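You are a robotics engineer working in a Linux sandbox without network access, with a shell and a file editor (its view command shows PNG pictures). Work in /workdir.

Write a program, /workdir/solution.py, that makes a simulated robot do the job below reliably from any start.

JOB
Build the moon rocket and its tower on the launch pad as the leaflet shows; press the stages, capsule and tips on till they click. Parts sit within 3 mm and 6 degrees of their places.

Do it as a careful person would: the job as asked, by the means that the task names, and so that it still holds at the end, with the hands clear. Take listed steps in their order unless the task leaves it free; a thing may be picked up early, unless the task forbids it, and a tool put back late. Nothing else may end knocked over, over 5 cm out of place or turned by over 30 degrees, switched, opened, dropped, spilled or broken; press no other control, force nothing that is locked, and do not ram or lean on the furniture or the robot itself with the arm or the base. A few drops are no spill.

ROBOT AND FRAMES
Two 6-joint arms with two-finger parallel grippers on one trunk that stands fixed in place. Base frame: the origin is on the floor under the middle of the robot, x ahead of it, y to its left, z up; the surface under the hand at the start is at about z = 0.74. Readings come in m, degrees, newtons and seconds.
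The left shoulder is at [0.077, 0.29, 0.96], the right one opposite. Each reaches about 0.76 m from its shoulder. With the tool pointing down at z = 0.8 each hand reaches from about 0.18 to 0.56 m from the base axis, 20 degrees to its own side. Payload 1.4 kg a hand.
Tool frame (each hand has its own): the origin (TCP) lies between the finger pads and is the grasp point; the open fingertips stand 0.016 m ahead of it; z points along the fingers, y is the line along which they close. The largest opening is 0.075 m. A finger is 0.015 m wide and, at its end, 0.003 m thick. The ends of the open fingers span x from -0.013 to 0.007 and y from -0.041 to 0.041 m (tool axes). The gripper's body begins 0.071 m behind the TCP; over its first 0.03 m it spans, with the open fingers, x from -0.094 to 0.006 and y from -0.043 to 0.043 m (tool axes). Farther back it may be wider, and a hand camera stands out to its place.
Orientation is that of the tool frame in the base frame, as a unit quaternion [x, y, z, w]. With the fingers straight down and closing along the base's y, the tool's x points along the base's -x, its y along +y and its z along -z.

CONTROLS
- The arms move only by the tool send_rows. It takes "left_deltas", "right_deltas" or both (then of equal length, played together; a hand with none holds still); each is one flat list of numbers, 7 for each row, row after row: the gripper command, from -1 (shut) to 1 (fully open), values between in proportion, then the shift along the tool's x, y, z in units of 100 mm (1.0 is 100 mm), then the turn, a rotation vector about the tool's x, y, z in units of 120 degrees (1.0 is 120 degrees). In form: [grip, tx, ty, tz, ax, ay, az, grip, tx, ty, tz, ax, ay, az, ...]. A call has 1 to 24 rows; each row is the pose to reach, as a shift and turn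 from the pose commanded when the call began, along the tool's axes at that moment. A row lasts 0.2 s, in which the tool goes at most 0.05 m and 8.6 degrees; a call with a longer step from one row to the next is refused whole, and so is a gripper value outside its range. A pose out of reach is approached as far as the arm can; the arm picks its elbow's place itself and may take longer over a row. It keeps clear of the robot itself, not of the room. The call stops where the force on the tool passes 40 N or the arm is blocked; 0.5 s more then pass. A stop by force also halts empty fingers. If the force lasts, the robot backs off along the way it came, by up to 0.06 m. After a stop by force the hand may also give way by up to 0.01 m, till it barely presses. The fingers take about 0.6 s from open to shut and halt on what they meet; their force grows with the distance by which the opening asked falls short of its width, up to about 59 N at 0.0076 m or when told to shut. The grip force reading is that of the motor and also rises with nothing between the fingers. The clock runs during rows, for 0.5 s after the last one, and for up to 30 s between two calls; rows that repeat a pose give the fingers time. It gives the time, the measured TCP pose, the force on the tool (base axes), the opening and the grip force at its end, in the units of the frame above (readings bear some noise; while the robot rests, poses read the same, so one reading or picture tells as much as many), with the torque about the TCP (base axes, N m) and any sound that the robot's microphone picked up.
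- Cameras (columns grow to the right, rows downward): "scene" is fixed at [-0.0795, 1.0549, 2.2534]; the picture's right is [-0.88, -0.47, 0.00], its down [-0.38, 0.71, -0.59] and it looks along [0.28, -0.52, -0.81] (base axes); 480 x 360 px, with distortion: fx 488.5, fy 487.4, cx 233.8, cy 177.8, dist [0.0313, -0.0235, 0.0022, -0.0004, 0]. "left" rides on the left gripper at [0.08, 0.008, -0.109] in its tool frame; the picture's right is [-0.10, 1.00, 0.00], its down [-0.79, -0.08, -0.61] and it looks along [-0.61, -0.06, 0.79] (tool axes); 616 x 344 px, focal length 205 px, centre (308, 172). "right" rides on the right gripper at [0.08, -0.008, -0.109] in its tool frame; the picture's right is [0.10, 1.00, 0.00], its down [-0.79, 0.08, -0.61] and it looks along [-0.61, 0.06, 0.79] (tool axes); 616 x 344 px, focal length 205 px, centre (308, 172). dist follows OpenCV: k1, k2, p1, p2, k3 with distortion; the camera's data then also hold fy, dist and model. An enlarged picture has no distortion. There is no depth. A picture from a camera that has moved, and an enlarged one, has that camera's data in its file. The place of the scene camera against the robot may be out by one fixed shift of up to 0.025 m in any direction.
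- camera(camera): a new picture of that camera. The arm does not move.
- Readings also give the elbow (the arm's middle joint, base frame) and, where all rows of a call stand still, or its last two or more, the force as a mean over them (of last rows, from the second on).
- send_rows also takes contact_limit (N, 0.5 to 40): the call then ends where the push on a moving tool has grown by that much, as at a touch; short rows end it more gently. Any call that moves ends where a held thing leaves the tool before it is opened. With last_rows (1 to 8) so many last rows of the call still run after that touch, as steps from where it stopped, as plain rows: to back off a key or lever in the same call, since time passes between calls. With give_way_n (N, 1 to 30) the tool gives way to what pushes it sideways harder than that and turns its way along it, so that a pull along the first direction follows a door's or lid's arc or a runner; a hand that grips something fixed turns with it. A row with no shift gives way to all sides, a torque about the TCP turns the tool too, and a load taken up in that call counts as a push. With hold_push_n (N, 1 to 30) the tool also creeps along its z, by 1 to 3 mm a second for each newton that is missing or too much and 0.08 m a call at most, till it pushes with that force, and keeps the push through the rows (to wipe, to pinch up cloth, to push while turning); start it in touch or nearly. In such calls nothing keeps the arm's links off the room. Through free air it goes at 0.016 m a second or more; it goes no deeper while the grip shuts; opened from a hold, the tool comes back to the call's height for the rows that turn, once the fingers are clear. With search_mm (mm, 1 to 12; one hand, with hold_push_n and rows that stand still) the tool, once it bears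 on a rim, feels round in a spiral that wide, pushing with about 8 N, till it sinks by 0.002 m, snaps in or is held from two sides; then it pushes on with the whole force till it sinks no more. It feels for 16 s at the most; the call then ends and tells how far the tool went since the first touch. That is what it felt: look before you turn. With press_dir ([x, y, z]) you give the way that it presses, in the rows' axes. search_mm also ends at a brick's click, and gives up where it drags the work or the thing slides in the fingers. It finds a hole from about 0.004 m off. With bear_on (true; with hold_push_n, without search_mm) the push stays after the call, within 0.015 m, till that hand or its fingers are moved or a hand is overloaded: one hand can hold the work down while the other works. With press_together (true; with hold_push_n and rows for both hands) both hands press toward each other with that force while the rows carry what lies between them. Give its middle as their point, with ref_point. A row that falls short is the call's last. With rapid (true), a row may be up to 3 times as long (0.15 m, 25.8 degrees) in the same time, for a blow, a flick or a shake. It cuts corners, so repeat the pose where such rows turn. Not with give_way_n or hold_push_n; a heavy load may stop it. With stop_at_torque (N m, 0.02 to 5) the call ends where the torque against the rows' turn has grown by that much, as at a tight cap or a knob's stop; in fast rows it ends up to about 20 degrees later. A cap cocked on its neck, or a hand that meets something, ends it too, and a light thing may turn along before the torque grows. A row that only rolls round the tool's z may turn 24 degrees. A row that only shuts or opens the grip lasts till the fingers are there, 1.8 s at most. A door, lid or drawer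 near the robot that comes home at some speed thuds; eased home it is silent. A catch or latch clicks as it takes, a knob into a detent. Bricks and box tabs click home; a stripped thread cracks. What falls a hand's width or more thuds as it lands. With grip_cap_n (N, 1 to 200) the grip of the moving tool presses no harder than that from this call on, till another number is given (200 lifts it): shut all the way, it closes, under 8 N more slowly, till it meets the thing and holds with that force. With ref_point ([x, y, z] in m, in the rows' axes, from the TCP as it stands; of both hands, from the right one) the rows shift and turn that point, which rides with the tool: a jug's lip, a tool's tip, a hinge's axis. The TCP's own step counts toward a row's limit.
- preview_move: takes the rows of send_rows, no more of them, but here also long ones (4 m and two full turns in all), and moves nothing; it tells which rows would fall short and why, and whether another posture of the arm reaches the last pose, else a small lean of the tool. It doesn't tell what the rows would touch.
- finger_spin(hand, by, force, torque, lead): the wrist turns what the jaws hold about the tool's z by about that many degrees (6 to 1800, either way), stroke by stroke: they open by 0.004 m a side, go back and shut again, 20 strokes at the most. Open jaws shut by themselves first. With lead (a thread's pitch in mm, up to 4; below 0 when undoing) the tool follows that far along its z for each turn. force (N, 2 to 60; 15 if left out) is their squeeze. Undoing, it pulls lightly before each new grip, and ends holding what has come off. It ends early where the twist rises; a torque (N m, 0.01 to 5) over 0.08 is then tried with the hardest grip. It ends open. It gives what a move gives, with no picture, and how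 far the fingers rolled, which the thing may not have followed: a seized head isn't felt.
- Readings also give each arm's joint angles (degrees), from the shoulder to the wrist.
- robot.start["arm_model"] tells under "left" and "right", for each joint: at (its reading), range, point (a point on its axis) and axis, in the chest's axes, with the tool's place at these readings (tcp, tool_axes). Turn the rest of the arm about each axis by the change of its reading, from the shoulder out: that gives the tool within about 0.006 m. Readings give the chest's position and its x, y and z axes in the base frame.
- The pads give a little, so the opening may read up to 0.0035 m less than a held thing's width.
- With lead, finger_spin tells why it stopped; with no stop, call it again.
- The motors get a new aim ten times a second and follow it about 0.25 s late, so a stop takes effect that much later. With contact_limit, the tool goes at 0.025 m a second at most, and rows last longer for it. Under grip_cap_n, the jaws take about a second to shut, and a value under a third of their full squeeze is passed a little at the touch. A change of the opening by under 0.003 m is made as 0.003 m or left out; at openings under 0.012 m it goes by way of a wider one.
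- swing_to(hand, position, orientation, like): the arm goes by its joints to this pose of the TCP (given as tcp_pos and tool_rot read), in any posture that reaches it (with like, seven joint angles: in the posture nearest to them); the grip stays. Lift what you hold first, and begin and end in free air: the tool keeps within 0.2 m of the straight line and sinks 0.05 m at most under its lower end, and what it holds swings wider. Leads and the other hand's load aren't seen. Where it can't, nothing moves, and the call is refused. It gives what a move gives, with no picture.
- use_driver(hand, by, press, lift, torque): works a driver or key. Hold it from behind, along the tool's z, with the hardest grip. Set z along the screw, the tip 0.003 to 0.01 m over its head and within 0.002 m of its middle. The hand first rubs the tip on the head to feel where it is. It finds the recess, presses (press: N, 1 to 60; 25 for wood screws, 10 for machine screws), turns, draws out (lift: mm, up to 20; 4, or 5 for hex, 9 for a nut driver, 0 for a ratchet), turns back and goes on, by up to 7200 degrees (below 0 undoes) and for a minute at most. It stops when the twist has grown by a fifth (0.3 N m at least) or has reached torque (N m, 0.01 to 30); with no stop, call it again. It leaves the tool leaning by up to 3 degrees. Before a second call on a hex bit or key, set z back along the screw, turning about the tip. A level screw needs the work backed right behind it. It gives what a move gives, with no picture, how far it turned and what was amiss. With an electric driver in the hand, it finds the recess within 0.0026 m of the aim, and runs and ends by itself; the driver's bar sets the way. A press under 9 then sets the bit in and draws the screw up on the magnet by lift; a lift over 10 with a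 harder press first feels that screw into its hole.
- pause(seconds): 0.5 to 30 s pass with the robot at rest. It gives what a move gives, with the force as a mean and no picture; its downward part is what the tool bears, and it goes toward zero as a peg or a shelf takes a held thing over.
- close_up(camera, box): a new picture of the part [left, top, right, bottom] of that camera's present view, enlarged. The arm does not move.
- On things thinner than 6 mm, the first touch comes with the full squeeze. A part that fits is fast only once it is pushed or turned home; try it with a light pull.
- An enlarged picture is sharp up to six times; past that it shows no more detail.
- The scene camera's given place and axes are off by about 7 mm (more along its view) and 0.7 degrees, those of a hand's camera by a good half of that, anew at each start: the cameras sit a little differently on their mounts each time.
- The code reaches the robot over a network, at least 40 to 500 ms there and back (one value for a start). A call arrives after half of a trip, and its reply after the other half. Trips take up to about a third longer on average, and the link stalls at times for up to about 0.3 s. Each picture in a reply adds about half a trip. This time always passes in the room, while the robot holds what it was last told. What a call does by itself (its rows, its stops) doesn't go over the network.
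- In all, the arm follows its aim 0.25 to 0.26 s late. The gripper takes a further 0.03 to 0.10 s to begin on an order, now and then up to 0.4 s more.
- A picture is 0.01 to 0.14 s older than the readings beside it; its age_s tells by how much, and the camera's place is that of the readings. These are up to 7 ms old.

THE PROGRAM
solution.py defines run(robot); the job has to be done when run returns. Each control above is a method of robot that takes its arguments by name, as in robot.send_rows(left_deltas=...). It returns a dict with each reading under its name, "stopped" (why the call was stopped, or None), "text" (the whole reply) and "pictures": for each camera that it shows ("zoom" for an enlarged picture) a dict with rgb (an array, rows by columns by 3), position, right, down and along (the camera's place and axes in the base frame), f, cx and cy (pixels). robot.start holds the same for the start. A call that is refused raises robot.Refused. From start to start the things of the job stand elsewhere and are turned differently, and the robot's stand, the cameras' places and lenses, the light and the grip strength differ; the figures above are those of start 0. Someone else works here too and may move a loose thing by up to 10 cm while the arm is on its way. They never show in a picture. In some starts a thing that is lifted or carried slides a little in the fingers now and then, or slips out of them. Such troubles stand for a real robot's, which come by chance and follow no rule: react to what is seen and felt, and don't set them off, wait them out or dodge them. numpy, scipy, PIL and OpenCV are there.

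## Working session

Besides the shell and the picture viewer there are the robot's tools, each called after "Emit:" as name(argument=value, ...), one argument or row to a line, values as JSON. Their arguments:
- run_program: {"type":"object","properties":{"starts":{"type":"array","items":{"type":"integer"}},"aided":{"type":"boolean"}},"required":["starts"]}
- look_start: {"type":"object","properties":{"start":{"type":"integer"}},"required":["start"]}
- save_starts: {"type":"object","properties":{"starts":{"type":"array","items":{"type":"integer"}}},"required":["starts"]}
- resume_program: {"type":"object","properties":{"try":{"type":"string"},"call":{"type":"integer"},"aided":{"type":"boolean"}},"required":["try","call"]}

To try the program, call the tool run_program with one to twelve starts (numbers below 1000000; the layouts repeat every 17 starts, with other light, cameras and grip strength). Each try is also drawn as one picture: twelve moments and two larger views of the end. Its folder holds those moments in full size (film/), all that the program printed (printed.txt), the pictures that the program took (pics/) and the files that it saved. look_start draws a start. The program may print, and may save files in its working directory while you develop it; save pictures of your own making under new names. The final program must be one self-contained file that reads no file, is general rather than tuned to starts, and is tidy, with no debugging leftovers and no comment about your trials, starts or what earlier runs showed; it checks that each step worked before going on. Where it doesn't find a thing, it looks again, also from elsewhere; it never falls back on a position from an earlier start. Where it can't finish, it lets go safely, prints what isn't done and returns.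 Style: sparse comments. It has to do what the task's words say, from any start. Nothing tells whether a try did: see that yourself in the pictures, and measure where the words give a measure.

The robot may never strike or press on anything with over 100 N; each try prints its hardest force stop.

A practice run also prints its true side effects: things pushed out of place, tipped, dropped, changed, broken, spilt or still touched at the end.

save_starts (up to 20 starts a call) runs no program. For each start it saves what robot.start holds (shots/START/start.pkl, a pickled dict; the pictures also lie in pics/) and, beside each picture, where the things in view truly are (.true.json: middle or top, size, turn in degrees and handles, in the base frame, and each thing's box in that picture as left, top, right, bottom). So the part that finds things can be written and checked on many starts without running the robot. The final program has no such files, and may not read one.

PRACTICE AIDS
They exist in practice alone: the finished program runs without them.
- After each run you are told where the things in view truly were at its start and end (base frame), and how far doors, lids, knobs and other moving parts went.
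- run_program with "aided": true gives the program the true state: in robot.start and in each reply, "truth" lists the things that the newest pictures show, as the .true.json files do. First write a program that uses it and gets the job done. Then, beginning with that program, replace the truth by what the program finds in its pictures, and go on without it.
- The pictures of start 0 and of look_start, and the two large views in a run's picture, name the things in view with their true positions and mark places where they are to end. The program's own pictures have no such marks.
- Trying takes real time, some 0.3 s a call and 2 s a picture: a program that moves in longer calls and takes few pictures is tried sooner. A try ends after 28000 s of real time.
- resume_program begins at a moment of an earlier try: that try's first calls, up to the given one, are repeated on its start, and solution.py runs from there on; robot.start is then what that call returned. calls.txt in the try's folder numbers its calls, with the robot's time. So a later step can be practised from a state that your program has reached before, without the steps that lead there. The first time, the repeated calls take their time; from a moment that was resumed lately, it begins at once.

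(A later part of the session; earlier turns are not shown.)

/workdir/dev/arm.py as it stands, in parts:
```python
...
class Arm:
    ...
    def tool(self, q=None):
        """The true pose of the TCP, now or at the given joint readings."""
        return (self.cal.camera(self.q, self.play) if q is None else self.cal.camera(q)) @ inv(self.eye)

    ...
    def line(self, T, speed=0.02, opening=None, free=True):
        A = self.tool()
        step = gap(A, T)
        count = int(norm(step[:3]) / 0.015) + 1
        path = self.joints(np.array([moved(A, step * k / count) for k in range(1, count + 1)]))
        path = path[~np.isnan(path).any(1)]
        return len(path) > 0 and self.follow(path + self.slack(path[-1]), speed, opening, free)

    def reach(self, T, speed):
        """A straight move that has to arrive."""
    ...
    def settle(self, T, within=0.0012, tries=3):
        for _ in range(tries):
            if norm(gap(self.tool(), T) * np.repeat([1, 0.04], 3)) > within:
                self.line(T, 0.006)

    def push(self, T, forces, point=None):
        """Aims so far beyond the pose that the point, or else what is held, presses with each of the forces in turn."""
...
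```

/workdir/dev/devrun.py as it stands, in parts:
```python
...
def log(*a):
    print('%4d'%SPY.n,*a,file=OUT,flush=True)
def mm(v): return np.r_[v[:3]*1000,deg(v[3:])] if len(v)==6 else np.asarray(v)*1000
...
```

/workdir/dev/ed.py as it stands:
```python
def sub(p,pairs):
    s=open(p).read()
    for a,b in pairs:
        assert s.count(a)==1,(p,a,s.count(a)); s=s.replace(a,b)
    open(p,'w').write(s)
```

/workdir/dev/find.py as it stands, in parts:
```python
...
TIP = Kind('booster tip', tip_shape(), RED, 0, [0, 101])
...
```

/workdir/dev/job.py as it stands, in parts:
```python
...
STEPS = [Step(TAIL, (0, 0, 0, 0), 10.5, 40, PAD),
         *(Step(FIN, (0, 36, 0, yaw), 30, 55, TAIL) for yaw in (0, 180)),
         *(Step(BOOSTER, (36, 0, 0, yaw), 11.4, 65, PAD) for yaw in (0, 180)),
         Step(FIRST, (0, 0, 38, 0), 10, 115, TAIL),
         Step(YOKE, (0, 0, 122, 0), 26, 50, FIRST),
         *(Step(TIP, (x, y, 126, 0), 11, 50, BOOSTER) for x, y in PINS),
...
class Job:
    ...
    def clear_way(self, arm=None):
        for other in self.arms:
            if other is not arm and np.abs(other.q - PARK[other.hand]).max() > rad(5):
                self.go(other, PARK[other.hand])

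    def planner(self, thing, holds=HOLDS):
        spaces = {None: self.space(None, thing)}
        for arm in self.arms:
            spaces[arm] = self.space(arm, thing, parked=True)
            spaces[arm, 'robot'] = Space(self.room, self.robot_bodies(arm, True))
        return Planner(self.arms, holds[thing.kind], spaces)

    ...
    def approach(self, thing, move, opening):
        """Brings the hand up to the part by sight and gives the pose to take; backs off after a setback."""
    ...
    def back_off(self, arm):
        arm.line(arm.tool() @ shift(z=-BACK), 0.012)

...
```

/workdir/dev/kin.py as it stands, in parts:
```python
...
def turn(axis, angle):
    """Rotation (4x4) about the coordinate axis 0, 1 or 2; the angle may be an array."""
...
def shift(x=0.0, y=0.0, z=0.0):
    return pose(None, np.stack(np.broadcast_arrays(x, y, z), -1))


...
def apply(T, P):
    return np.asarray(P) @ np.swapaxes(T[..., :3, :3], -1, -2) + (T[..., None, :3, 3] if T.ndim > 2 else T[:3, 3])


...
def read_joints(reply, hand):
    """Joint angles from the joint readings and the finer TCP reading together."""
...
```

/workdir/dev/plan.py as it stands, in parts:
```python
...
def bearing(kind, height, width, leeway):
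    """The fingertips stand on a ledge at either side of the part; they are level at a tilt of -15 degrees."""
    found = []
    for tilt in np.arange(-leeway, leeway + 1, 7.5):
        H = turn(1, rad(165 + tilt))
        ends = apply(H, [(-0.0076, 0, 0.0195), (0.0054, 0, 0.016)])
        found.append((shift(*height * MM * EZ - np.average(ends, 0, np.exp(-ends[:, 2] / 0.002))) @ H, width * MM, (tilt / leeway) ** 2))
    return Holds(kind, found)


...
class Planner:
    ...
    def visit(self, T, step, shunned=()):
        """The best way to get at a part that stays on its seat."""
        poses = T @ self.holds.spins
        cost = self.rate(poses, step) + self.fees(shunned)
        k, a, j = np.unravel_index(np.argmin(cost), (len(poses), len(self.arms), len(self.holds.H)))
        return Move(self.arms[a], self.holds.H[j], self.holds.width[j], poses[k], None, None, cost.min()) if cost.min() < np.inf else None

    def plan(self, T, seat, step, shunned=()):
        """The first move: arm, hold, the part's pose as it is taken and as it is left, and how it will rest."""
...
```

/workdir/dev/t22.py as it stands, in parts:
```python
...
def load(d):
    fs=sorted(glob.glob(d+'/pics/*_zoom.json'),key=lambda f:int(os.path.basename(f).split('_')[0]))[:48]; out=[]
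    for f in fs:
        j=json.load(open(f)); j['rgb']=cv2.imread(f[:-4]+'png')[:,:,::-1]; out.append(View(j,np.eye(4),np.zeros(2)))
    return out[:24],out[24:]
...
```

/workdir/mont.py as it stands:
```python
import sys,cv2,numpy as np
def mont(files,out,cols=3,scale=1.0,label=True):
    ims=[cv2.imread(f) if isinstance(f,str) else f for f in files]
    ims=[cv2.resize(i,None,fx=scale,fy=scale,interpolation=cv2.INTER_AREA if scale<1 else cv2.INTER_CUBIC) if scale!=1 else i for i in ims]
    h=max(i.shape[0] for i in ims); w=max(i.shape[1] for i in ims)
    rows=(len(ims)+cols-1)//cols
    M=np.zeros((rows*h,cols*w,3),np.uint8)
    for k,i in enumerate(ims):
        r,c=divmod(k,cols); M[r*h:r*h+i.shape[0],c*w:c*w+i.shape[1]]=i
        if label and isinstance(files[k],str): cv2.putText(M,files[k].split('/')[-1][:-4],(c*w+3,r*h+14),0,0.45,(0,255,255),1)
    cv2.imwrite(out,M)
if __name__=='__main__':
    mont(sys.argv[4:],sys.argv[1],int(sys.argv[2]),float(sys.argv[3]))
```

View /workdir/pics/a.png

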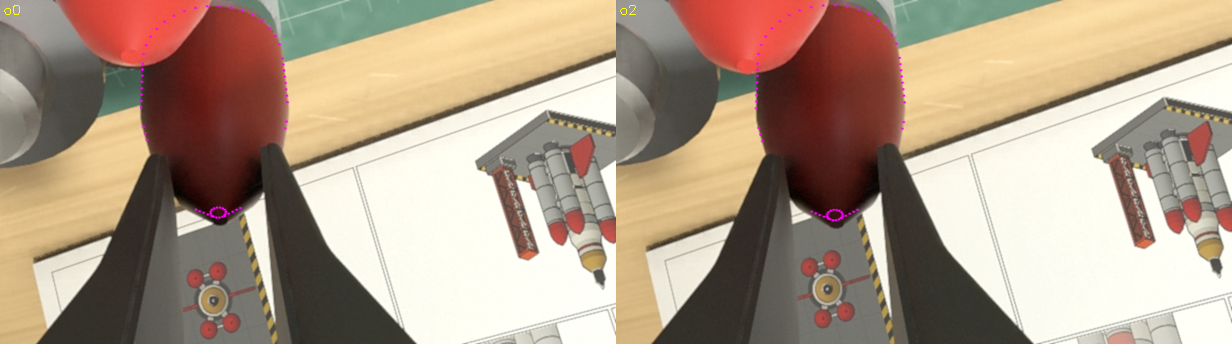

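```bash
cd /workdir; ls runs/026_start39/ck | sort -n | tr '\n' ' '; cat > dev/sol_poke.py <<'E'
import sys
sys.path.insert(0,'/workdir/dev')
import devrun
from job import *
import plan
def main(robot,job,cfg):
    rng=np.random.default_rng(cfg['seed'])
    tips=[t for t in job.things if t.kind is TIP and (t.step or t is job.last)]
    for n,gp in enumerate(cfg['gaps']):
        if not tips: break
        thing=tips[n%len(tips)]; step=thing.step or STEPS[8]
        z=np.interp(gp/2,(1.2,7,10.7,12.5),(35,29,21.2,13))
        L={TIP:bearing(TIP,z,gp,15)}
        move=job.planner(thing,L).visit(thing.T,step,[])
        arm=move.arm; job.clear_way(arm); off=rng.normal(0,cfg['off'],3)*(1,0.6,0.4)*MM; out=[]
        try:
            with job.approach(thing,move,move.width) as T:
                T=T@shift(*off)
                arm.reach(shift(z=0.005)@T,0.005); arm.settle(shift(z=0.005)@T,0.0015); arm.line(T,0.002,free=False)
                for f in (4,10,16,21,25,29,33):
                    ok=arm.push(T,[-EZ*x for x in (f-2.5,f-1,f,f)],apply(T,0.018*EZ)); r=robot.last
                    e=devrun.mm(gap(T,arm.tool())); out.append('%d:%.0f,%.0f,%.1f/%.1f'%(f,*e[:3],arm.width*1000)+('*'+str(r.get('heard')) if r.get('heard') else ''))
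                    if not ok or 'crash' in str(r.get('heard')) or e[2]<-6-0.4*f: break
                arm.push(arm.tool() if arm.stopped else T,[-EZ*x for x in np.linspace(f*ok,-2,int(f/4)+3)[1:]],apply(T,0.018*EZ))
            job.back_off(arm)
        except Setback as e: out.append(str(e)); tips.remove(thing)
        print(gp,devrun.mm(off),*out[::2],out[-1] if len(out)%2==0 else '')
def run(robot): devrun.run(robot,main)
E
cp dev/sol_poke.py solution.py; grep -n "PLAN" runs/026_start39/trace.txt | tail -8 | cut -c1-120
```

```text
75.pkl 106.pkl 229.pkl 272.pkl 308.pkl 341.pkl 374.pkl 397.pkl 430.pkl 464.pkl 489.pkl 526.pkl 549.pkl 586.pkl 606.pkl 624.pkl 649.pkl 685.pkl 709.pkl 734.pkl 771.pkl 796.pkl 833.pkl 859.pkl 873.pkl 877.pkl 904.pkl 1028.pkl 1051.pkl 724: 771 PLAN t1277 cpu78 booster tip [ 559.3 -262.9  754.8] right cost 4.7 w25 tilt -49->38 rest [360. -30. 748.] 0 H[ 
747: 796 PLAN t1327 cpu79 booster tip [361.1 -29.6 748. ] left cost 2.0 w25 tilt -15->-16 seat H[-4.3  0.  23.3]
787: 833 PLAN t1388 cpu85 second stage [499.  -73.5 771.7] right cost 4.6 w35 tilt -20->-15 rest [360.  -57.2 771.7] 98 
832: 859 PLAN t1439 cpu87 second stage [359.7 -57.4 771.7] left cost 3.3 w35 tilt -46->45 rest [410. -50. 748.] 0 H[ 4.2
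847: 873 PLAN t1467 cpu91 second stage [356.2 -57.7 771.6] left cost 4.1 w35 tilt -38->53 rest [450. -10. 748.] 0 H[ 9. 
863: 899 PLAN t1506 cpu106 second stage [494.   52.3 799.4] left cost 5.4 w35 tilt -23->-37 rest [410.  -22.8 771.7] 98 
941:1024 PLAN t1789 cpu210 second stage [505.2 118.9 891.9] left cost 1.7 w35 tilt -23->-23 seat H[-5.1  0.  49.8]
957:1046 PLAN t1831 cpu221 second stage [375.6 -45.1 771.7] right cost 4.8 w44 tilt -1->-0 rest [346.4  -6.4 771.7] 98 H
```

```bash
cd /workdir; python3 - <<'E'
import re
s=open('dev/sol_poke.py').read()
s=s.replace("    rng=np.random","""    arm=job.arms[0]; arm.q=read_joints(robot.start,'left'); arm.opening=arm.width=0.014
    import pickle
    L=pickle.load(open('/workdir/runs/026_start35/log.pkl','rb')); e=min(L,key=lambda e:norm(e[4]-arm.q)); arm.aim=e[3]; print(norm(e[4]-arm.q))
    arm.line(shift(z=0.04)@arm.tool(),0.005,free=False)
    rng=np.random""")
open('solution.py','w').write(s)
E
echo '{"resume":"/workdir/runs/026_start35/ck/635.pkl","seed":1,"off":0.0,"gaps":[8,8,5,5,11,11,18,18,14,14]}' > dev/cfg.json
```

```text
(no output)
```

Emit:
resume_program(
  try="026_start35",
  call=646,
)

```text
start 35: the program ran to its end; ended at 1248 s after 143 calls; force stops 0; side effects: rk tip0 broken; picture: runs/031_start35/film.png
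truly, at the start (base frame, m): launch pad middle [0.422, 0.15, 0.764], turned -90.0 degrees; tail unit middle [0.308, 0.283, 0.772], turned -93.0 degrees; tail fin middle [0.322, 0.41, 0.775], turned -90.0 degrees; short booster pair middle [0.399, 0.34, 0.816], turned 21.0 degrees; tail fin middle [0.322, 0.485, 0.775], turned -90.0 degrees; short booster pair middle [0.494, 0.415, 0.816], turned -11.0 degrees; booster yoke middle [0.275, 0.059, 0.755], turned 142.0 degrees; launch tower middle [0.512, -0.025, 0.833], turned -90.0 degrees; first stage middle [0.404, 0.459, 0.77], turned -170.0 degrees; red booster tip middle [0.535, 0.029, 0.759], turned -7.0 degrees; red booster tip middle [0.462, -0.108, 0.759], turned 141.0 degrees; red booster tip middle [0.528, 0.127, 0.759], turned -120.0 degrees; red booster tip middle [0.275, -0.105, 0.759], turned 153.0 degrees; second stage middle [0.511, -0.233, 0.768], turned -35.0 degrees; crew capsule middle [0.262, 0.166, 0.765], turned -108.0 degrees; nose spike middle [0.324, -0.085, 0.755], turned -27.0 degrees
truly, at the end (base frame, m): launch pad middle [0.422, 0.15, 0.764], turned -90.0 degrees; tail unit middle [0.422, 0.15, 0.79], turned -90.0 degrees; short booster pair middle [0.422, 0.114, 0.835], turned 90.0 degrees; tail fin middle [0.385, 0.151, 0.794], turned 88.0 degrees; short booster pair middle [0.422, 0.186, 0.834], turned -90.0 degrees; booster yoke middle [0.422, 0.15, 0.895], turned -91.0 degrees; launch tower middle [0.512, -0.025, 0.833], turned -90.0 degrees; first stage middle [0.422, 0.15, 0.859], turned 109.0 degrees; red booster tip middle [-8.6, 20.35, -59.983], turned -156.0 degrees; red booster tip middle [0.462, -0.108, 0.759], turned 141.0 degrees; red booster tip middle [0.404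, 0.189, 0.914], turned -67.0 degrees; red booster tip middle [0.275, -0.105, 0.759], turned 153.0 degrees; second stage middle [0.511, -0.233, 0.768], turned -35.0 degrees; crew capsule middle [0.262, 0.166, 0.765], turned -108.0 degrees; nose spike middle [0.324, -0.085, 0.755], turned -27.0 degrees; rocket board middle [0.412, 0.15, 0.751], turned -90.0 degrees
0.0006896261344010624
8 [0. 0. 0.] 4:-0,0,-2.3/8.4 10:-10,3,-13.5/8.3
8 [0. 0. 0.] 4:-1,0,0.7/8.8 16:-3,1,-1.5/8.8 25:-5,2,-7.2/8.8 33:-7,2,-8.9/8.8 
5 [0. 0. 0.] 4:-0,-0,-0.7/4.5 16:-2,0,-4.0/5.5 25:-5,2,-8.0/5.7*snap 33:-6,2,-12.9/5.7 
5 [0. 0. 0.] 4:0,1,-1.4/4.5 16:-2,1,-4.3/5.5 25:-5,2,-7.8/5.9 33:-6,3,-12.1/6.0 
11 [0. 0. 0.] 4:-1,0,-1.6/11.5 16:-1,1,-4.0/11.2 25:-4,2,-7.3/12.0 33:-5,3,-12.6/11.9 
11 [0. 0. 0.] 4:-1,1,-1.6/10.8 16:-3,2,-5.2/11.8 25:-6,2,-8.8/11.9 33:-7,3,-11.9/12.0 
18 [0. 0. 0.] 4:-0,0,-1.1/17.8 16:-1,0,-5.0/18.8 25:-5,2,-9.4/19.6 33:-5,2,-14.4/19.6 
18 [0. 0. 0.] the booster tip is not where it was 
14 [0. 0. 0.] the booster tip is not where it was
```

```bash
cd /workdir; grep -v "cal n\| go " runs/031_start35/trace.txt | cut -c1-140 | sed -n '1,16p;82,140p'
```

```text
 636   line err [-0.6 -1.  -0.6 -0.1  0.2 -0.1] F [-1.6  0.4 -1.2] w 14.0
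 636 PLAN t1050 cpu2 booster tip [435.8 185.6 892.7] left cost 1.1 w8 tilt -15->-15 visit H[-5.7  0.  49. ]
 640   fit measure booster tip sc 0.86 n 35 d [ 1.7  0.5  0.   0.4  0.1 -0. ] sd [0.6 0.2 0.7] 
 641   line err [-0.6 -0.7 -0.7 -0.3  0.1  0.1] F [-0.4 -1.   0.3] w 8.0
 643   fit measure booster tip sc 0.81 n 35 d [-0.1 -0.3 -0.1 -0.   0.3  0. ] sd [0.6 0.2 0.6] 
 644   line err [-0.1  0.6  0.   0.2  0.   0.2] F [ 1.7 -0.2  0.7] w 8.0
 644   settle err [-0.1  0.6  0.   0.2  0.   0.2] F [ 1.7 -0.2  0.7] w 8.0
 645   line err [-0.1  0.1 -1.3  0.1  0.5 -0.1] F [-0.2 -0.1  2. ] w 8.1
 646   push err [-0.3  0.  -2.3  0.2  0.5 -0.1] F [ 0.3 -0.3  5.2] w 8.4 [-0. -0. -4.]
 647   push err [ -9.6   3.5 -13.5   1.3   3.5  -0.1] F [-0.9  1.2  5.1] w 8.3 [ -0.  -0. -10.]
 648   push err [-3.8  1.7 -9.2  0.7  1.7 -0.1] F [-1.8  0.3 -1.1] w 8.3 [0. 0. 2.]
 649   line err [-0.  -1.3 -0.5 -0.   0.1 -0. ] F [ 0.2  0.1 -1.6] w 8.3
 649 PLAN t1067 cpu2 booster tip [403.3 185.8 892.6] left cost 1.1 w8 tilt -15->-15 visit H[-5.7  0.  49. ]
 653   fit measure booster tip sc 0.73 n 34 d [-0.4  0.7 -0.2 -0.  -0.2  0.1] sd [0.6 0.2 0.7] 
 654   line err [-0.4 -0.1 -1.5  0.1  0.2  0.2] F [0.5 0.  0.2] w 8.3
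 656   fit measure booster tip sc 0.73 n 35 d [ 0.2 -0.2 -0.1 -0.2 -0.2 -0. ] sd [0.6 0.2 0.6] 
 726    !! stopped in row 1 (left hand): the held thing left the tool; the commanded pose is now the measured one ['stopped in row 1 (left h
 727   line err [ 11.2  -3.4 -46.3   0.    0.   -0. ] F [ 0.1  0.2 -0.1] w 10.6
 727 PLAN t1178 cpu3 booster tip [403.7 186.2 892.1] left cost 1.1 w11 tilt -15->-15 visit H[-5.7  0.  47.4]
 732   fit measure booster tip sc 0.76 n 34 d [-0.  -0.2 -0.1  0.1 -0.   0. ] sd [0.6 0.2 0.7] 
 733   line err [-0.4  0.  -1.3 -0.   0.2 -0. ] F [0.2 0.9 0.5] w 10.6
 735   fit measure booster tip sc 0.74 n 37 d [ 0.1  0.3 -0.1 -0.  -0.2 -0. ] sd [0.6 0.2 0.6] 
 736   line err [-0.1  0.2 -1.6  0.3  0.3 -0.1] F [0.2 0.5 1.2] w 10.6
 737   line err [-0.2  0.9  1.5 -0.2 -0.1  0.1] F [ 0.6 -0.6  0. ] w 10.6
 738   line err [ 1.9 -0.9 -1.1  0.1 -0.3 -0. ] F [-1.1  1.  -0.6] w 10.6
 739   line err [ 1.2 -1.   4.3 -0.2 -0.7 -0. ] F [-0.4 -0.4 -0.4] w 10.6
 739   settle err [ 1.2 -1.   4.3 -0.2 -0.7 -0. ] F [-0.4 -0.4 -0.4] w 10.6
 740   line err [-0.4  1.  -0.7  0.1  0.3 -0.1] F [-1.2 -0.6  1.8] w 10.6
 741   push err [-0.9  1.  -1.6  0.1  0.5 -0.1] F [-0.7 -0.1  5.1] w 10.8 [-0. -0. -4.]
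 742   push err [-1.5  1.2 -2.9  0.2  0.8 -0.1] F [ 0.  -0.1 10.9] w 11.2 [ -0.  -0. -10.]
 743   push err [-2.8  1.6 -5.2  0.3  1.  -0.2] F [ 0.  -0.3 16.4] w 11.8 [ -0.  -0. -16.]
 744   push err [-3.3  1.8 -5.6  0.3  1.2 -0.2] F [ 0.2  0.  21.6] w 11.9 [ -0.  -0. -21.]
 745   push err [-5.6  2.5 -8.8  0.6  2.  -0.1] F [-0.1 -0.6 24.3] w 11.9 [ -0.  -0. -25.]
 746   push err [ -6.5   2.7 -11.3   0.7   2.5  -0.1] F [ 0.1 -0.2 26.3] w 12.0 [ -0.  -0. -29.]
 747   push err [ -7.    3.  -11.9   0.8   2.6  -0.1] F [ 0.6 -1.5 31.7] w 12.0 [ -0.  -0. -33.]
 748    !! stopped in row 10 (left hand): the held thing left the tool; the commanded pose is now the measured one ['stopped in row 10 (left
 749   push err [-1.8  0.9 -1.5  0.   0.6 -0.1] F [-0.3  0.4  1.9] w 10.9 [0. 0. 2.]
 750   line err [-0.   0.   0.  -0.  -0.2 -0.1] F [ 0.4  0.1 -0.2] w 10.6
 750 PLAN t1212 cpu4 booster tip [437.3 186.4 891.8] left cost 1.1 w18 tilt -14->-14 visit H[-5.7  0.  41.6]
 754   fit measure booster tip sc 0.82 n 34 d [ 0.  -0.4 -0.2 -0.  -0.1 -0. ] sd [0.6 0.2 0.7] 
 755   line err [-0.   0.9  0.4  0.1  0.2  0.1] F [-0.8 -0.8  0.5] w 17.6
 757   fit measure booster tip sc 0.83 n 37 d [ 0.   0.  -0.2  0.   0.1  0. ] sd [0.6 0.2 0.6] 
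 758   line err [-0.  -1.6 -0.6 -0.1  0.  -0.3] F [ 0.3 -0.1  0.4] w 17.6
 759   line err [-1.1 -0.5 -0.3  0.1  0.1  0.2] F [ 1.4 -0.7  0.1] w 17.6
 759   settle err [-1.1 -0.5 -0.3  0.1  0.1  0.2] F [ 1.4 -0.7  0.1] w 17.6
 760   line err [ 0.1  0.4  0.4  0.  -0.1  0.1] F [ 0.1 -1.5  0.2] w 17.6
 761   push err [-0.   0.  -1.1 -0.1 -0.   0.1] F [-1.3 -1.4  4.2] w 17.8 [-0. -0. -4.]
 762   push err [-0.4  0.1 -3.   0.   0.3  0. ] F [-1.2 -0.3  9.3] w 18.2 [ -0.  -0. -10.]
 763   push err [-1.2  0.5 -5.   0.2  0.6 -0.1] F [ 0.8 -0.4 15.8] w 18.8 [ -0.  -0. -16.]
 764   push err [-2.4  0.8 -6.8  0.3  1.1 -0.1] F [-0.5  0.4 18.9] w 19.5 [ -0.  -0. -21.]
 765   push err [-4.6  1.5 -9.4  0.4  1.5 -0. ] F [ 0.8 -0.9 23.3] w 19.6 [ -0.  -0. -25.]
 766   push err [ -4.9   1.7 -12.3   0.6   2.   -0. ] F [ 1.3 -1.  25.8] w 19.6 [ -0.  -0. -29.]
 767   push err [ -5.4   1.9 -14.4   0.8   2.4  -0. ] F [ 0.2  0.1 28.5] w 19.6 [ -0.  -0. -33.]
 768    !! stopped in row 10 (left hand): the held thing left the tool; the commanded pose is now the measured one ['heard: crash, pop', 'st
 769   push err [ 3.  -0.7  1.7 -0.2 -0.7 -0. ] F [-0.3  0.2 -0.3] w 17.6 [0. 0. 2.]
 770   line err [ 0.2 -0.5  0.4 -0.1  0.  -0.2] F [-0.3  0.5 -1.8] w 17.6
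 770 PLAN t1241 cpu4 booster tip [403.8 186.3 891.9] left cost 1.1 w18 tilt -16->-16 visit H[-5.7  0.  41.6]
 774   fit measure booster tip sc 0.37 n 37 d [ 1.5  1.2  0.1 -0.   0.3 -0. ] sd [0.6 0.2 0.7] 
 774 SETBACK the booster tip is not where it was
 774 PLAN t1244 cpu4 booster tip [437.4 186.  891.5] left cost 1.1 w14 tilt -15->-15 visit H[-5.7  0.  45.9]
 778   fit measure booster tip sc 0.22 n 38 d [-0.4  1.4 -0.1 -0.2 -0.8 -0. ] sd [0.6 0.2 0.7] 
 778 SETBACK the booster tip is not where it was
 778 END t1247 cpu5
```

```bash
cd /workdir; python3 - <<'E'
s=open('solution.py').read()
s=s.replace("if t.kind is TIP and (t.step or t is job.last)]","if t.kind is TIP and t.step]")
s=s.replace("for n,gp in enumerate(cfg['gaps']):","for n,(gp,ox,oy) in enumerate(cfg['gaps']):")
s=s.replace("off=rng.normal(0,cfg['off'],3)*(1,0.6,0.4)*MM","off=np.array([ox*np.cos(rad(15)),oy,ox*-np.sin(rad(15))])*MM")
s=s.replace("for f in (4,10,16,21,25,29,33):","for f in (4,12,20):")
s=s.replace("*out[::2],out[-1] if len(out)%2==0 else '')","*out)")
s=s.replace("apply(T,0.018*EZ)); r=robot.last","apply(T,0.018*EZ)); r=robot.last\n                    if f==4: cv2.imwrite('z%02d.png'%n,robot.close_up(camera='left',box=[268,110,388,190])['pictures']['zoom']['rgb'][:,:,::-1])")
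open('solution.py','w').write(s)
E
echo '{"resume":"/workdir/runs/026_start35/ck/635.pkl","seed":1,"off":0.0,"gaps":[[5,0,0],[5,2,0],[5,-2,0],[5,4,0],[5,-4,0],[5,-6,0],[5,6,0],[5,-8,0],[5,0,2],[5,0,-3]]}' > dev/cfg.json
```

```text
(no output)
```

Emit:
resume_program(
  try="026_start35",
  call=646,
)

```text
start 35: the program ran to its end; ended at 1256 s after 160 calls; force stops 0; side effects: none; picture: runs/032_start35/film.png
truly, at the start (base frame, m): launch pad middle [0.422, 0.15, 0.764], turned -90.0 degrees; tail unit middle [0.308, 0.283, 0.772], turned -93.0 degrees; tail fin middle [0.322, 0.41, 0.775], turned -90.0 degrees; short booster pair middle [0.399, 0.34, 0.816], turned 21.0 degrees; tail fin middle [0.322, 0.485, 0.775], turned -90.0 degrees; short booster pair middle [0.494, 0.415, 0.816], turned -11.0 degrees; booster yoke middle [0.275, 0.059, 0.755], turned 142.0 degrees; launch tower middle [0.512, -0.025, 0.833], turned -90.0 degrees; first stage middle [0.404, 0.459, 0.77], turned -170.0 degrees; red booster tip middle [0.535, 0.029, 0.759], turned -7.0 degrees; red booster tip middle [0.462, -0.108, 0.759], turned 141.0 degrees; red booster tip middle [0.528, 0.127, 0.759], turned -120.0 degrees; red booster tip middle [0.275, -0.105, 0.759], turned 153.0 degrees; second stage middle [0.511, -0.233, 0.768], turned -35.0 degrees; crew capsule middle [0.262, 0.166, 0.765], turned -108.0 degrees; nose spike middle [0.324, -0.085, 0.755], turned -27.0 degrees
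truly, at the end (base frame, m): launch pad middle [0.422, 0.15, 0.764], turned -90.0 degrees; tail unit middle [0.422, 0.15, 0.79], turned -90.0 degrees; short booster pair middle [0.422, 0.114, 0.834], turned 91.0 degrees; tail fin middle [0.385, 0.151, 0.794], turned 88.0 degrees; short booster pair middle [0.422, 0.186, 0.834], turned -89.0 degrees; booster yoke middle [0.423, 0.15, 0.895], turned -90.0 degrees; launch tower middle [0.512, -0.025, 0.833], turned -90.0 degrees; first stage middle [0.422, 0.15, 0.859], turned 109.0 degrees; red booster tip middle [0.44, 0.186, 0.911], turned -171.0 degrees; red booster tip middle [0.462, -0.108, 0.759], turned 141.0 degrees; red booster tip middle [0.405, 0.186, 0.91], turned -69.0 degrees; red booster tip middle [0.275, -0.105, 0.759], turned 153.0 degrees; second stage middle [0.511, -0.233, 0.768], turned -35.0 degrees; crew capsule middle [0.262, 0.166, 0.765], turned -108.0 degrees; nose spike middle [0.324, -0.085, 0.755], turned -27.0 degrees; rocket board middle [0.412, 0.15, 0.751], turned -90.0 degrees
0.0006896261344010624
5 [ 0.  0. -0.] 4:-3,1,-1.0/1.4 12:-16,5,-19.6/0.0
5 [ 1.9  0.  -0.5] 4:-4,1,-3.5/4.8 12:-5,1,-4.9/5.5 20:-5,2,-6.5/5.5
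5 [-1.9  0.   0.5] 4:-1,0,-1.5/5.0 12:-3,1,-3.5/5.0 20:-5,1,-5.0/5.7
5 [ 3.9  0.  -1. ] 4:-1,-0,-2.7/4.8 12:-3,1,-4.7/4.9 20:-4,1,-6.5/5.2
5 [-3.9  0.   1. ] 4:-0,0,-0.4/4.9 12:-2,1,-2.6/5.5 20:-2,1,-4.4/5.7
5 [-5.8  0.   1.6] 4:1,-1,1.4/4.6 12:-0,-1,0.0/4.6 20:-2,0,-3.0/5.7
5 [ 5.8  0.  -1.6] 4:-1,0,-3.1/5.0 12:-3,1,-5.1/4.9 20:-34,11,-45.1/4.6
5 [-7.7  0.   2.1] 4:-3,1,-7.0/4.6 12:-4,1,-14.0/4.6
5 [ 0.  2. -0.] 4:-1,0,-0.2/4.6 12:-1,1,-1.7/4.6 20:-2,1,-2.8/4.6
5 [ 0. -3. -0.] 4:-1,0,-0.4/4.6 12:-2,1,-1.6/4.6 20:-2,1,-3.0/4.6
```

```bash
cd /workdir; grep -v "cal n\| fit " runs/032_start35/trace.txt | cut -c1-140 | sed -n '1,24p'; python3 mont.py pics/a.png 3 0.66 runs/032_start35/z0{0,1,2,3,4,5,6,7,9}.png
```

```text
 636   line err [-0.8 -1.1 -0.9 -0.1 -0.  -0.1] F [-1.7  0.4 -1.3] w 14.0
 636 PLAN t1050 cpu2 booster tip [403.3 185.8 892.6] left cost 1.1 w5 tilt -15->-15 visit H[-5.7  0.  50.5]
 637   go left [-18.  10.  90.  63.  -0.  -9.]
 641   line err [-0.2 -0.7 -0.3  0.1  0.3  0.1] F [-0.2 -0.1  1.4] w 5.5
 644   line err [ 0.2  0.3 -1.   0.1  0.1  0.1] F [ 1.3 -0.5  0.8] w 5.5
 644   settle err [ 0.2  0.3 -1.   0.1  0.1  0.1] F [ 1.3 -0.5  0.8] w 5.5
 645   line err [-0.3 -0.3  1.7 -0.2 -0.4 -0. ] F [ 1.4  0.1 -0.1] w 5.5
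 646   push err [-2.7  0.7 -1.   0.2  0.7  0. ] F [ 0.2 -0.3  2.3] w 1.4 [-0. -0. -4.]
 648   push err [-16.3   5.2 -19.6   1.9   5.7  -0.1] F [ 0.3 -0.3  0.4] w 0.0 [ -0.  -0. -12.]
 649   push err [-4.9  1.5 -9.2  0.6  1.7 -0.1] F [-0.6  0.2 -0.5] w 6.0 [0. 0. 2.]
 650   line err [ 0.  -0.9 -0.4  0.  -0.2 -0.2] F [ 0.9 -0.5 -1.2] w 6.0
 650 PLAN t1068 cpu2 booster tip [403.2 186.3 892.3] left cost 1.1 w5 tilt -15->-15 visit H[-5.7  0.  50.5]
 651   go left [-18.   9.  91.  62.  -0.  -8.]
 655   line err [ 0.5  1.  -0.5  0.1  0.2  0.1] F [-0.3  0.4  0.5] w 6.0
 658   line err [-0.7 -0.2 -1.6  0.2  0.3 -0. ] F [-0.2  0.3  1.3] w 6.0
 659   line err [ 0.6 -0.3 -0.1  0.1 -0.1 -0.2] F [ 0.1 -0.6 -0.6] w 6.0
 659   settle err [ 0.6 -0.3 -0.1  0.1 -0.1 -0.2] F [ 0.1 -0.6 -0.6] w 6.0
 660   line err [-0.1 -0.1 -0.2 -0.1  0.  -0.1] F [-1.  -0.8  1.5] w 6.0
 661   push err [-3.8  1.  -3.5  0.2  0.8 -0. ] F [-1.3  0.6  2.2] w 4.8 [-0. -0. -4.]
 663   push err [-4.5  1.2 -4.9  0.3  1.2 -0. ] F [-1.6  0.2 11. ] w 5.5 [ -0.  -0. -12.]
 664   push err [-5.4  1.5 -6.5  0.4  1.5 -0. ] F [ 0.7 -0.3 18.7] w 5.5 [ -0.  -0. -20.]
 665    !! stopped in row 7 (left hand): the held thing left the tool; the commanded pose is now the measured one ['stopped in row 7 (left h
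 667   push err [-3.7  0.5 -3.   0.1  1.   0. ] F [-0.   0.1  0.7] w 4.8 [0. 0. 2.]
 668   line err [-0.1  0.1  1.6 -0.1 -0.1 -0.1] F [-0.6 -0.7 -1.8] w 4.6
```

View /workdir/pics/a.png

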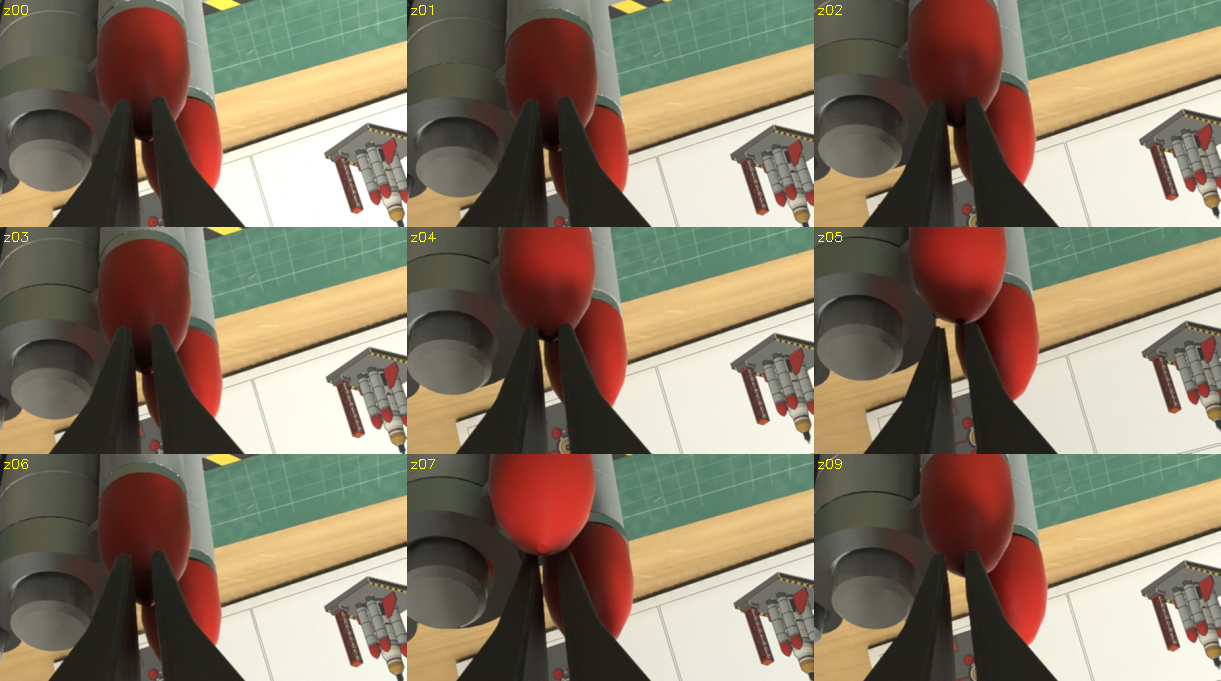

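```bash
cd /workdir; python3 - <<'E'
import sys; sys.path.insert(0,'dev')
from ed import sub
sub('dev/plan.py',[('''    """The fingertips stand on a ledge at either side of the part; they are level at a tilt of -15 degrees."""
''','''    """The fingertips stand on a ledge at either side of the part."""
'''),("H = turn(1, rad(165 + tilt))","H = turn(1, rad(180 + tilt))"),("[(-0.0076, 0, 0.0195), (0.0054, 0, 0.016)]","[(-0.0066, 0, 0.016), (0.0054, 0, 0.016)]")])
s=open('solution.py').read()
s=s.replace("off=np.array([ox*np.cos(rad(15)),oy,ox*-np.sin(rad(15))])*MM","off=np.array([ox,oy,0])*MM").replace("bearing(TIP,z,gp,15)","bearing(TIP,z,gp,7.5)")
s=s.replace("if t.kind is TIP and t.step]","if t.kind is TIP and t.step]+[job.last]").replace("thing=tips[n%len(tips)]","thing=tips[n==len(cfg['gaps'])-1]")
s=s.replace("for f in (4,12,20):","for f in (4,12,20,26,30)[:3+2*(n==len(cfg['gaps'])-1)]:")
open('solution.py','w').write(s)
E
echo '{"resume":"/workdir/runs/026_start35/ck/635.pkl","seed":1,"off":0.0,"gaps":[[8,0,0],[8,2,0],[8,-2,0],[8,4,0],[8,-4,0],[8,-6,0],[8,6,0],[8,0,2],[8,0,-3],[8,0,0]]}' > dev/cfg.json
```

```text
(no output)
```

Emit:
resume_program(
  try="026_start35",
  call=646,
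)

```text
start 35: the program ran to its end; ended at 1239 s after 145 calls; force stops 0; side effects: none; picture: runs/033_start35/film.png
truly, at the start (base frame, m): launch pad middle [0.422, 0.15, 0.764], turned -90.0 degrees; tail unit middle [0.308, 0.283, 0.772], turned -93.0 degrees; tail fin middle [0.322, 0.41, 0.775], turned -90.0 degrees; short booster pair middle [0.399, 0.34, 0.816], turned 21.0 degrees; tail fin middle [0.322, 0.485, 0.775], turned -90.0 degrees; short booster pair middle [0.494, 0.415, 0.816], turned -11.0 degrees; booster yoke middle [0.275, 0.059, 0.755], turned 142.0 degrees; launch tower middle [0.512, -0.025, 0.833], turned -90.0 degrees; first stage middle [0.404, 0.459, 0.77], turned -170.0 degrees; red booster tip middle [0.535, 0.029, 0.759], turned -7.0 degrees; red booster tip middle [0.462, -0.108, 0.759], turned 141.0 degrees; red booster tip middle [0.528, 0.127, 0.759], turned -120.0 degrees; red booster tip middle [0.275, -0.105, 0.759], turned 153.0 degrees; second stage middle [0.511, -0.233, 0.768], turned -35.0 degrees; crew capsule middle [0.262, 0.166, 0.765], turned -108.0 degrees; nose spike middle [0.324, -0.085, 0.755], turned -27.0 degrees
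truly, at the end (base frame, m): launch pad middle [0.422, 0.15, 0.764], turned -90.0 degrees; tail unit middle [0.422, 0.15, 0.79], turned -90.0 degrees; tail fin middle [0.459, 0.15, 0.794], turned -92.0 degrees; short booster pair middle [0.422, 0.114, 0.834], turned 90.0 degrees; tail fin middle [0.386, 0.151, 0.794], turned 88.0 degrees; short booster pair middle [0.422, 0.186, 0.834], turned -90.0 degrees; booster yoke middle [0.422, 0.15, 0.895], turned -90.0 degrees; launch tower middle [0.512, -0.025, 0.833], turned -90.0 degrees; first stage middle [0.422, 0.15, 0.859], turned 109.0 degrees; red booster tip middle [0.439, 0.186, 0.911], turned -176.0 degrees; red booster tip middle [0.462, -0.108, 0.759], turned 141.0 degrees; red booster tip middle [0.405, 0.186, 0.91], turned -70.0 degrees; red booster tip middle [0.275, -0.105, 0.759], turned 153.0 degrees; second stage middle [0.511, -0.233, 0.768], turned -35.0 degrees; crew capsule middle [0.262, 0.166, 0.765], turned -108.0 degrees; nose spike middle [0.324, -0.085, 0.755], turned -27.0 degrees
0.0006896261344010624
8 [0. 0. 0.] 4:0,0,-0.9/8.3 12:0,0,-0.0/7.1 20:-1,1,-1.9/7.1
8 [2. 0. 0.] 4:0,1,-0.2/7.6 12:-1,1,-2.3/7.8 20:-2,1,-3.8/8.1
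8 [-2.  0.  0.] 4:-1,-1,-0.8/7.6 12:-1,-0,-2.0/7.8 20:-3,0,-3.8/8.1
8 [4. 0. 0.] 4:-1,-1,-0.2/7.6 12:-2,-1,-2.2/7.8 20:-3,-0,-3.8/8.1
8 [-4.  0.  0.] 4:-0,-0,-0.2/7.6 12:-1,-0,-2.3/7.8 20:-2,0,-3.6/8.1
8 [-6.  0.  0.] 4:-1,0,-0.2/7.6 12:-2,1,-2.2/7.8 20:-2,1,-3.8/8.1
8 [6. 0. 0.] 4:-1,-0,-0.1/7.4 12:-1,-0,-2.1/7.8 20:-3,0,-4.2/8.1
8 [0. 2. 0.] 4:0,-0,2.3/7.1 12:-1,-0,0.9/7.1 20:-2,0,-0.9/7.1
8 [ 0. -3.  0.] 4:-0,0,1.6/7.1 12:-1,0,0.2/7.1 20:-3,1,-1.5/7.1
8 [0. 0. 0.] the booster tip is not where it was
```

```bash
cd /workdir; tail -8 runs/033_start35/trace.txt | cut -c1-160; grep "fit measure" runs/033_start35/trace.txt | cut -c1-90 | head -4; ls runs/033_start35/ov | tail -3; python3 mont.py pics/a.png 2 1 $(ls runs/033_start35/ov/* | tail -4)
```

```text
 774   push err [ 0.1  1.3  2.7  0.3 -0.3  0.2] F [-0.9  0.4  3.3] w 7.1 [0. 0. 2.]
 775   line err [-1.2 -0.1 -0.8 -0.1 -0.2  0.1] F [-1.  -0.2 -1.1] w 7.1
 775 PLAN t1234 cpu5 booster tip [435.8 185.6 892.7] left cost 1.5 w8 tilt -0->-0 visit H[-0.6  0.  48.1]
 776   go left [-22.  21.  77.  80.   1. 107.]
 779   cal n47 [ 0. -0.  0. -0. -0.  0.]
 780   fit measure booster tip sc 0.29 n 26 d [-0.6 -1.5 -0.1  0.5 -0.1  0. ] sd [0.4 0.4 0.8] 
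 780 SETBACK the booster tip is not where it was
 780 END t1238 cpu5
 640   fit measure booster tip sc 0.92 n 25 d [-0.6  0.5 -0.   0.1  0.  -0. ] sd [0.3 0.2 
 643   fit measure booster tip sc 0.90 n 32 d [ 0.3  0.1 -0.1  0.  -0.1  0. ] sd [0.2 0.2 
 656   fit measure booster tip sc 0.91 n 30 d [-0.4  0.2 -0.   0.   0.  -0. ] sd [0.3 0.2 
 659   fit measure booster tip sc 0.91 n 29 d [ 0.3 -0.5  0.1  0.  -0.2 -0. ] sd [0.2 0.2 
0763_measure_boostertip.jpg
0766_measure_boostertip.jpg
0780_measure_boostertip.jpg
```

View /workdir/pics/a.png

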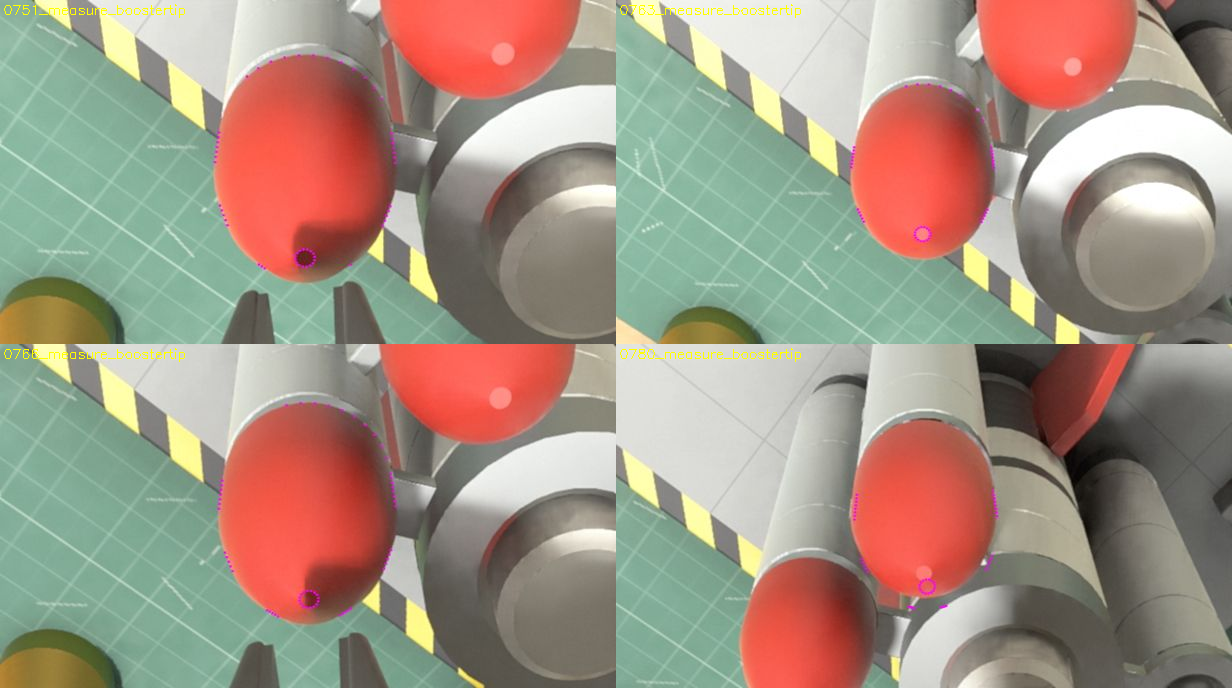

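```bash
cd /workdir/dev; sed -n 1,124p shapes.py
```

```text
from vis import *
from scipy.spatial import ConvexHull
from scipy.stats import theilslopes


class Shape:
    """A rigid body made of turned and flat-faced pieces, given in millimetres."""

    def __init__(self):
        self.solids, self.cones, self.rows, self.holes = [], [], [], []

    def line(self, a, b, n1, n2=None, step=2.0):
        a, b = np.array(a, float), np.array(b, float)
        k = max(1, int(round(norm(b - a) / step)))
        P = a + (b - a) * (np.arange(k)[:, None] + 0.5) / k
        self.rows.append(np.c_[P * MM, np.tile(np.r_[unit(b - a), unit(n1), unit(n1 if n2 is None else n2)], (k, 1))])
        return self

    def circle(self, r, z, n1, n2=None, at=(0, 0), keep=None, step=2.0):
        """n1 and n2 are the (outward, upward) normals of the faces that meet in the circle."""
        a = np.linspace(0, 2 * np.pi, max(16, int(2 * np.pi * r / step)), endpoint=False) + 0.05
        out = np.c_[np.cos(a), np.sin(a), 0 * a]
        P = out * r + (*at, z)
        rows = np.c_[P * MM, np.cross(EZ, out), unit(out * n1[0] + EZ * n1[1]), unit(out * (n2 or n1)[0] + EZ * (n2 or n1)[1])]
        self.rows.append(rows if keep is None else rows[keep(P)])
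        return self

    def solid(self, points):
        planes = np.unique(np.round(ConvexHull(np.array(points, float) * MM).equations, 6), axis=0)
        self.solids.append((planes, np.array(points, float) * MM))
        return self

    def lathe(self, profile, at=(0, 0), smooth=25, keep=None):
        """The profile runs from the bottom to the top as (radius, height) pairs."""
        p = np.array([(0, profile[0][1]), *profile, (0, profile[-1][1])], float)
        d = unit(np.diff(p, axis=0))
        n = np.c_[d[:, 1], -d[:, 0]]
        ring = np.c_[np.cos(np.arange(12) * np.pi / 6), np.sin(np.arange(12) * np.pi / 6)]
        piece = []
        for i in range(1, len(p) - 1):
            if d[i - 1] @ d[i] < np.cos(rad(smooth)):
                self.circle(p[i, 0], p[i, 1], tuple(n[i - 1]), tuple(n[i]), at, keep)
            if p[i + 1, 1] > p[i, 1]:
                self.cones.append(np.r_[at, p[i], p[i + 1]] * MM)
            piece.append(np.c_[ring * p[i, 0] + at, np.full(12, p[i, 1])])
            if i == len(p) - 2 or d[i - 1, 0] * d[i, 1] - d[i - 1, 1] * d[i, 0] < -1e-6:
                if np.ptp(np.vstack(piece)[:, 2]) > 0:
                    self.solid(np.vstack(piece))
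                piece = piece[-1:]
        return self

    def prism(self, outline, axis, low, high, edges=True):
        """A convex outline, counter-clockwise about the given coordinate axis, drawn out along it."""
        ends = [np.roll(np.c_[np.full(len(outline), c), outline], axis, 1) for c in (low, high)]
        e = np.eye(3)[axis]
        side = unit(np.cross(np.roll(ends[0], -1, 0) - ends[0], e))
        for i in range(len(outline) if edges else 0):
            self.line(ends[0][i], ends[1][i], side[i - 1], side[i])
            for V, n in zip(ends, (-e, e)):
                self.line(V[i], V[(i + 1) % len(V)], side[i], n)
        return self.solid(np.vstack(ends))

    def box(self, x0, x1, y0, y1, z0, z1, edges=True):
        return self.prism([(x0, y0), (x1, y0), (x1, y1), (x0, y1)], 2, z0, z1, edges)

    def hole(self, r, top, at=(0, 0)):
        self.holes.append(np.r_[at, r] * MM)
        return self.circle(r, top, (0, 1), at=at).circle(r, 0, (0, -1), at=at)

    def loop(self, corners, z, n=EZ):
        for a, b in zip(corners, corners[1:] + corners[:1]):
            self.line((*a, z), (*b, z), n)
        return self

    def done(self):
        self.edges = np.vstack(self.rows) if self.rows else np.zeros((0, 12))
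        self.cones = np.array(self.cones).reshape(-1, 6)
        self.planes = np.vstack([s[0] for s in self.solids]).astype(np.float32)
        self.first = np.cumsum([0] + [len(s[0]) for s in self.solids[:-1]])
        self.points = np.vstack([s[1] for s in self.solids])
        self.low, self.high = self.points.min(0), self.points.max(0)
        self.middle = (self.low + self.high) / 2
        self.radius = norm(self.points - self.middle, axis=1).max()
        return self

    def distance(self, P):
        """A lower bound of each point's distance from the body; below 0 inside."""
        d = np.asarray(P, np.float32) @ self.planes[:, :3].T + self.planes[:, 3]
        d = np.maximum.reduceat(d, self.first, axis=-1).min(-1)
        for x, y, r in self.holes:
            d = np.maximum(d, r - np.hypot(P[..., 0] - x, P[..., 1] - y))
        return d

    def hides(self, P, eye, slack=0.0004):
        """Which of the points lie behind the body as seen from the eye; all in the body's frame."""
        out = np.zeros(len(P), bool)
        d = P - eye
        t = np.clip((d @ (self.middle - eye)) / (d * d).sum(1), 0, 1)
        near = norm(eye + d * t[:, None] - self.middle, axis=1) < self.radius + max(0, -slack)
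        if near.any():
            a = P[near].astype(np.float32) @ self.planes[:, :3].T + (self.planes[:, 3] + np.float32(slack))
            b = self.planes[:, :3] @ eye.astype(np.float32) + (self.planes[:, 3] + np.float32(slack))
            with np.errstate(divide='ignore', invalid='ignore'):
                t = a / (a - b)
            enter = np.maximum.reduceat(np.where(a > 0, np.where(b > 0, 2, t), 0), self.first, axis=1)
            leave = np.minimum.reduceat(np.where((b > 0) & (a <= 0), t, 1), self.first, axis=1)
            out[near] = (enter < leave).any(1)
        return out

    def outline(self, eye):
        """Points and directions of the edges and contours that face the eye."""
        E = self.edges
        to_eye = unit(eye - E[:, :3])
        facing = np.maximum((E[:, 6:9] * to_eye).sum(1), (E[:, 9:12] * to_eye).sum(1)) > 0.03
        P, D = [E[facing, :3]], [E[facing, 3:6]]
        for x, y, r0, z0, r1, z1 in self.cones:
            c = (r0 + (r1 - r0) * (eye[2] - z0) / (z1 - z0)) / np.hypot(eye[0] - x, eye[1] - y)
            if abs(c) < 0.98:
                k = max(1, int(np.hypot(z1 - z0, r1 - r0) / 0.0015))
                for a in np.arctan2(eye[1] - y, eye[0] - x) + np.array([-1, 1]) * np.arccos(c):
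                    A, B = (np.array([x + r * np.cos(a), y + r * np.sin(a), z]) for r, z in ((r0, z0), (r1, z1)))
                    P.append(A + (B - A) * (np.arange(k)[:, None] + 0.5) / k)
                    D.append(np.tile(unit(B - A), (k, 1)))
        return np.vstack(P), np.vstack(D)
```

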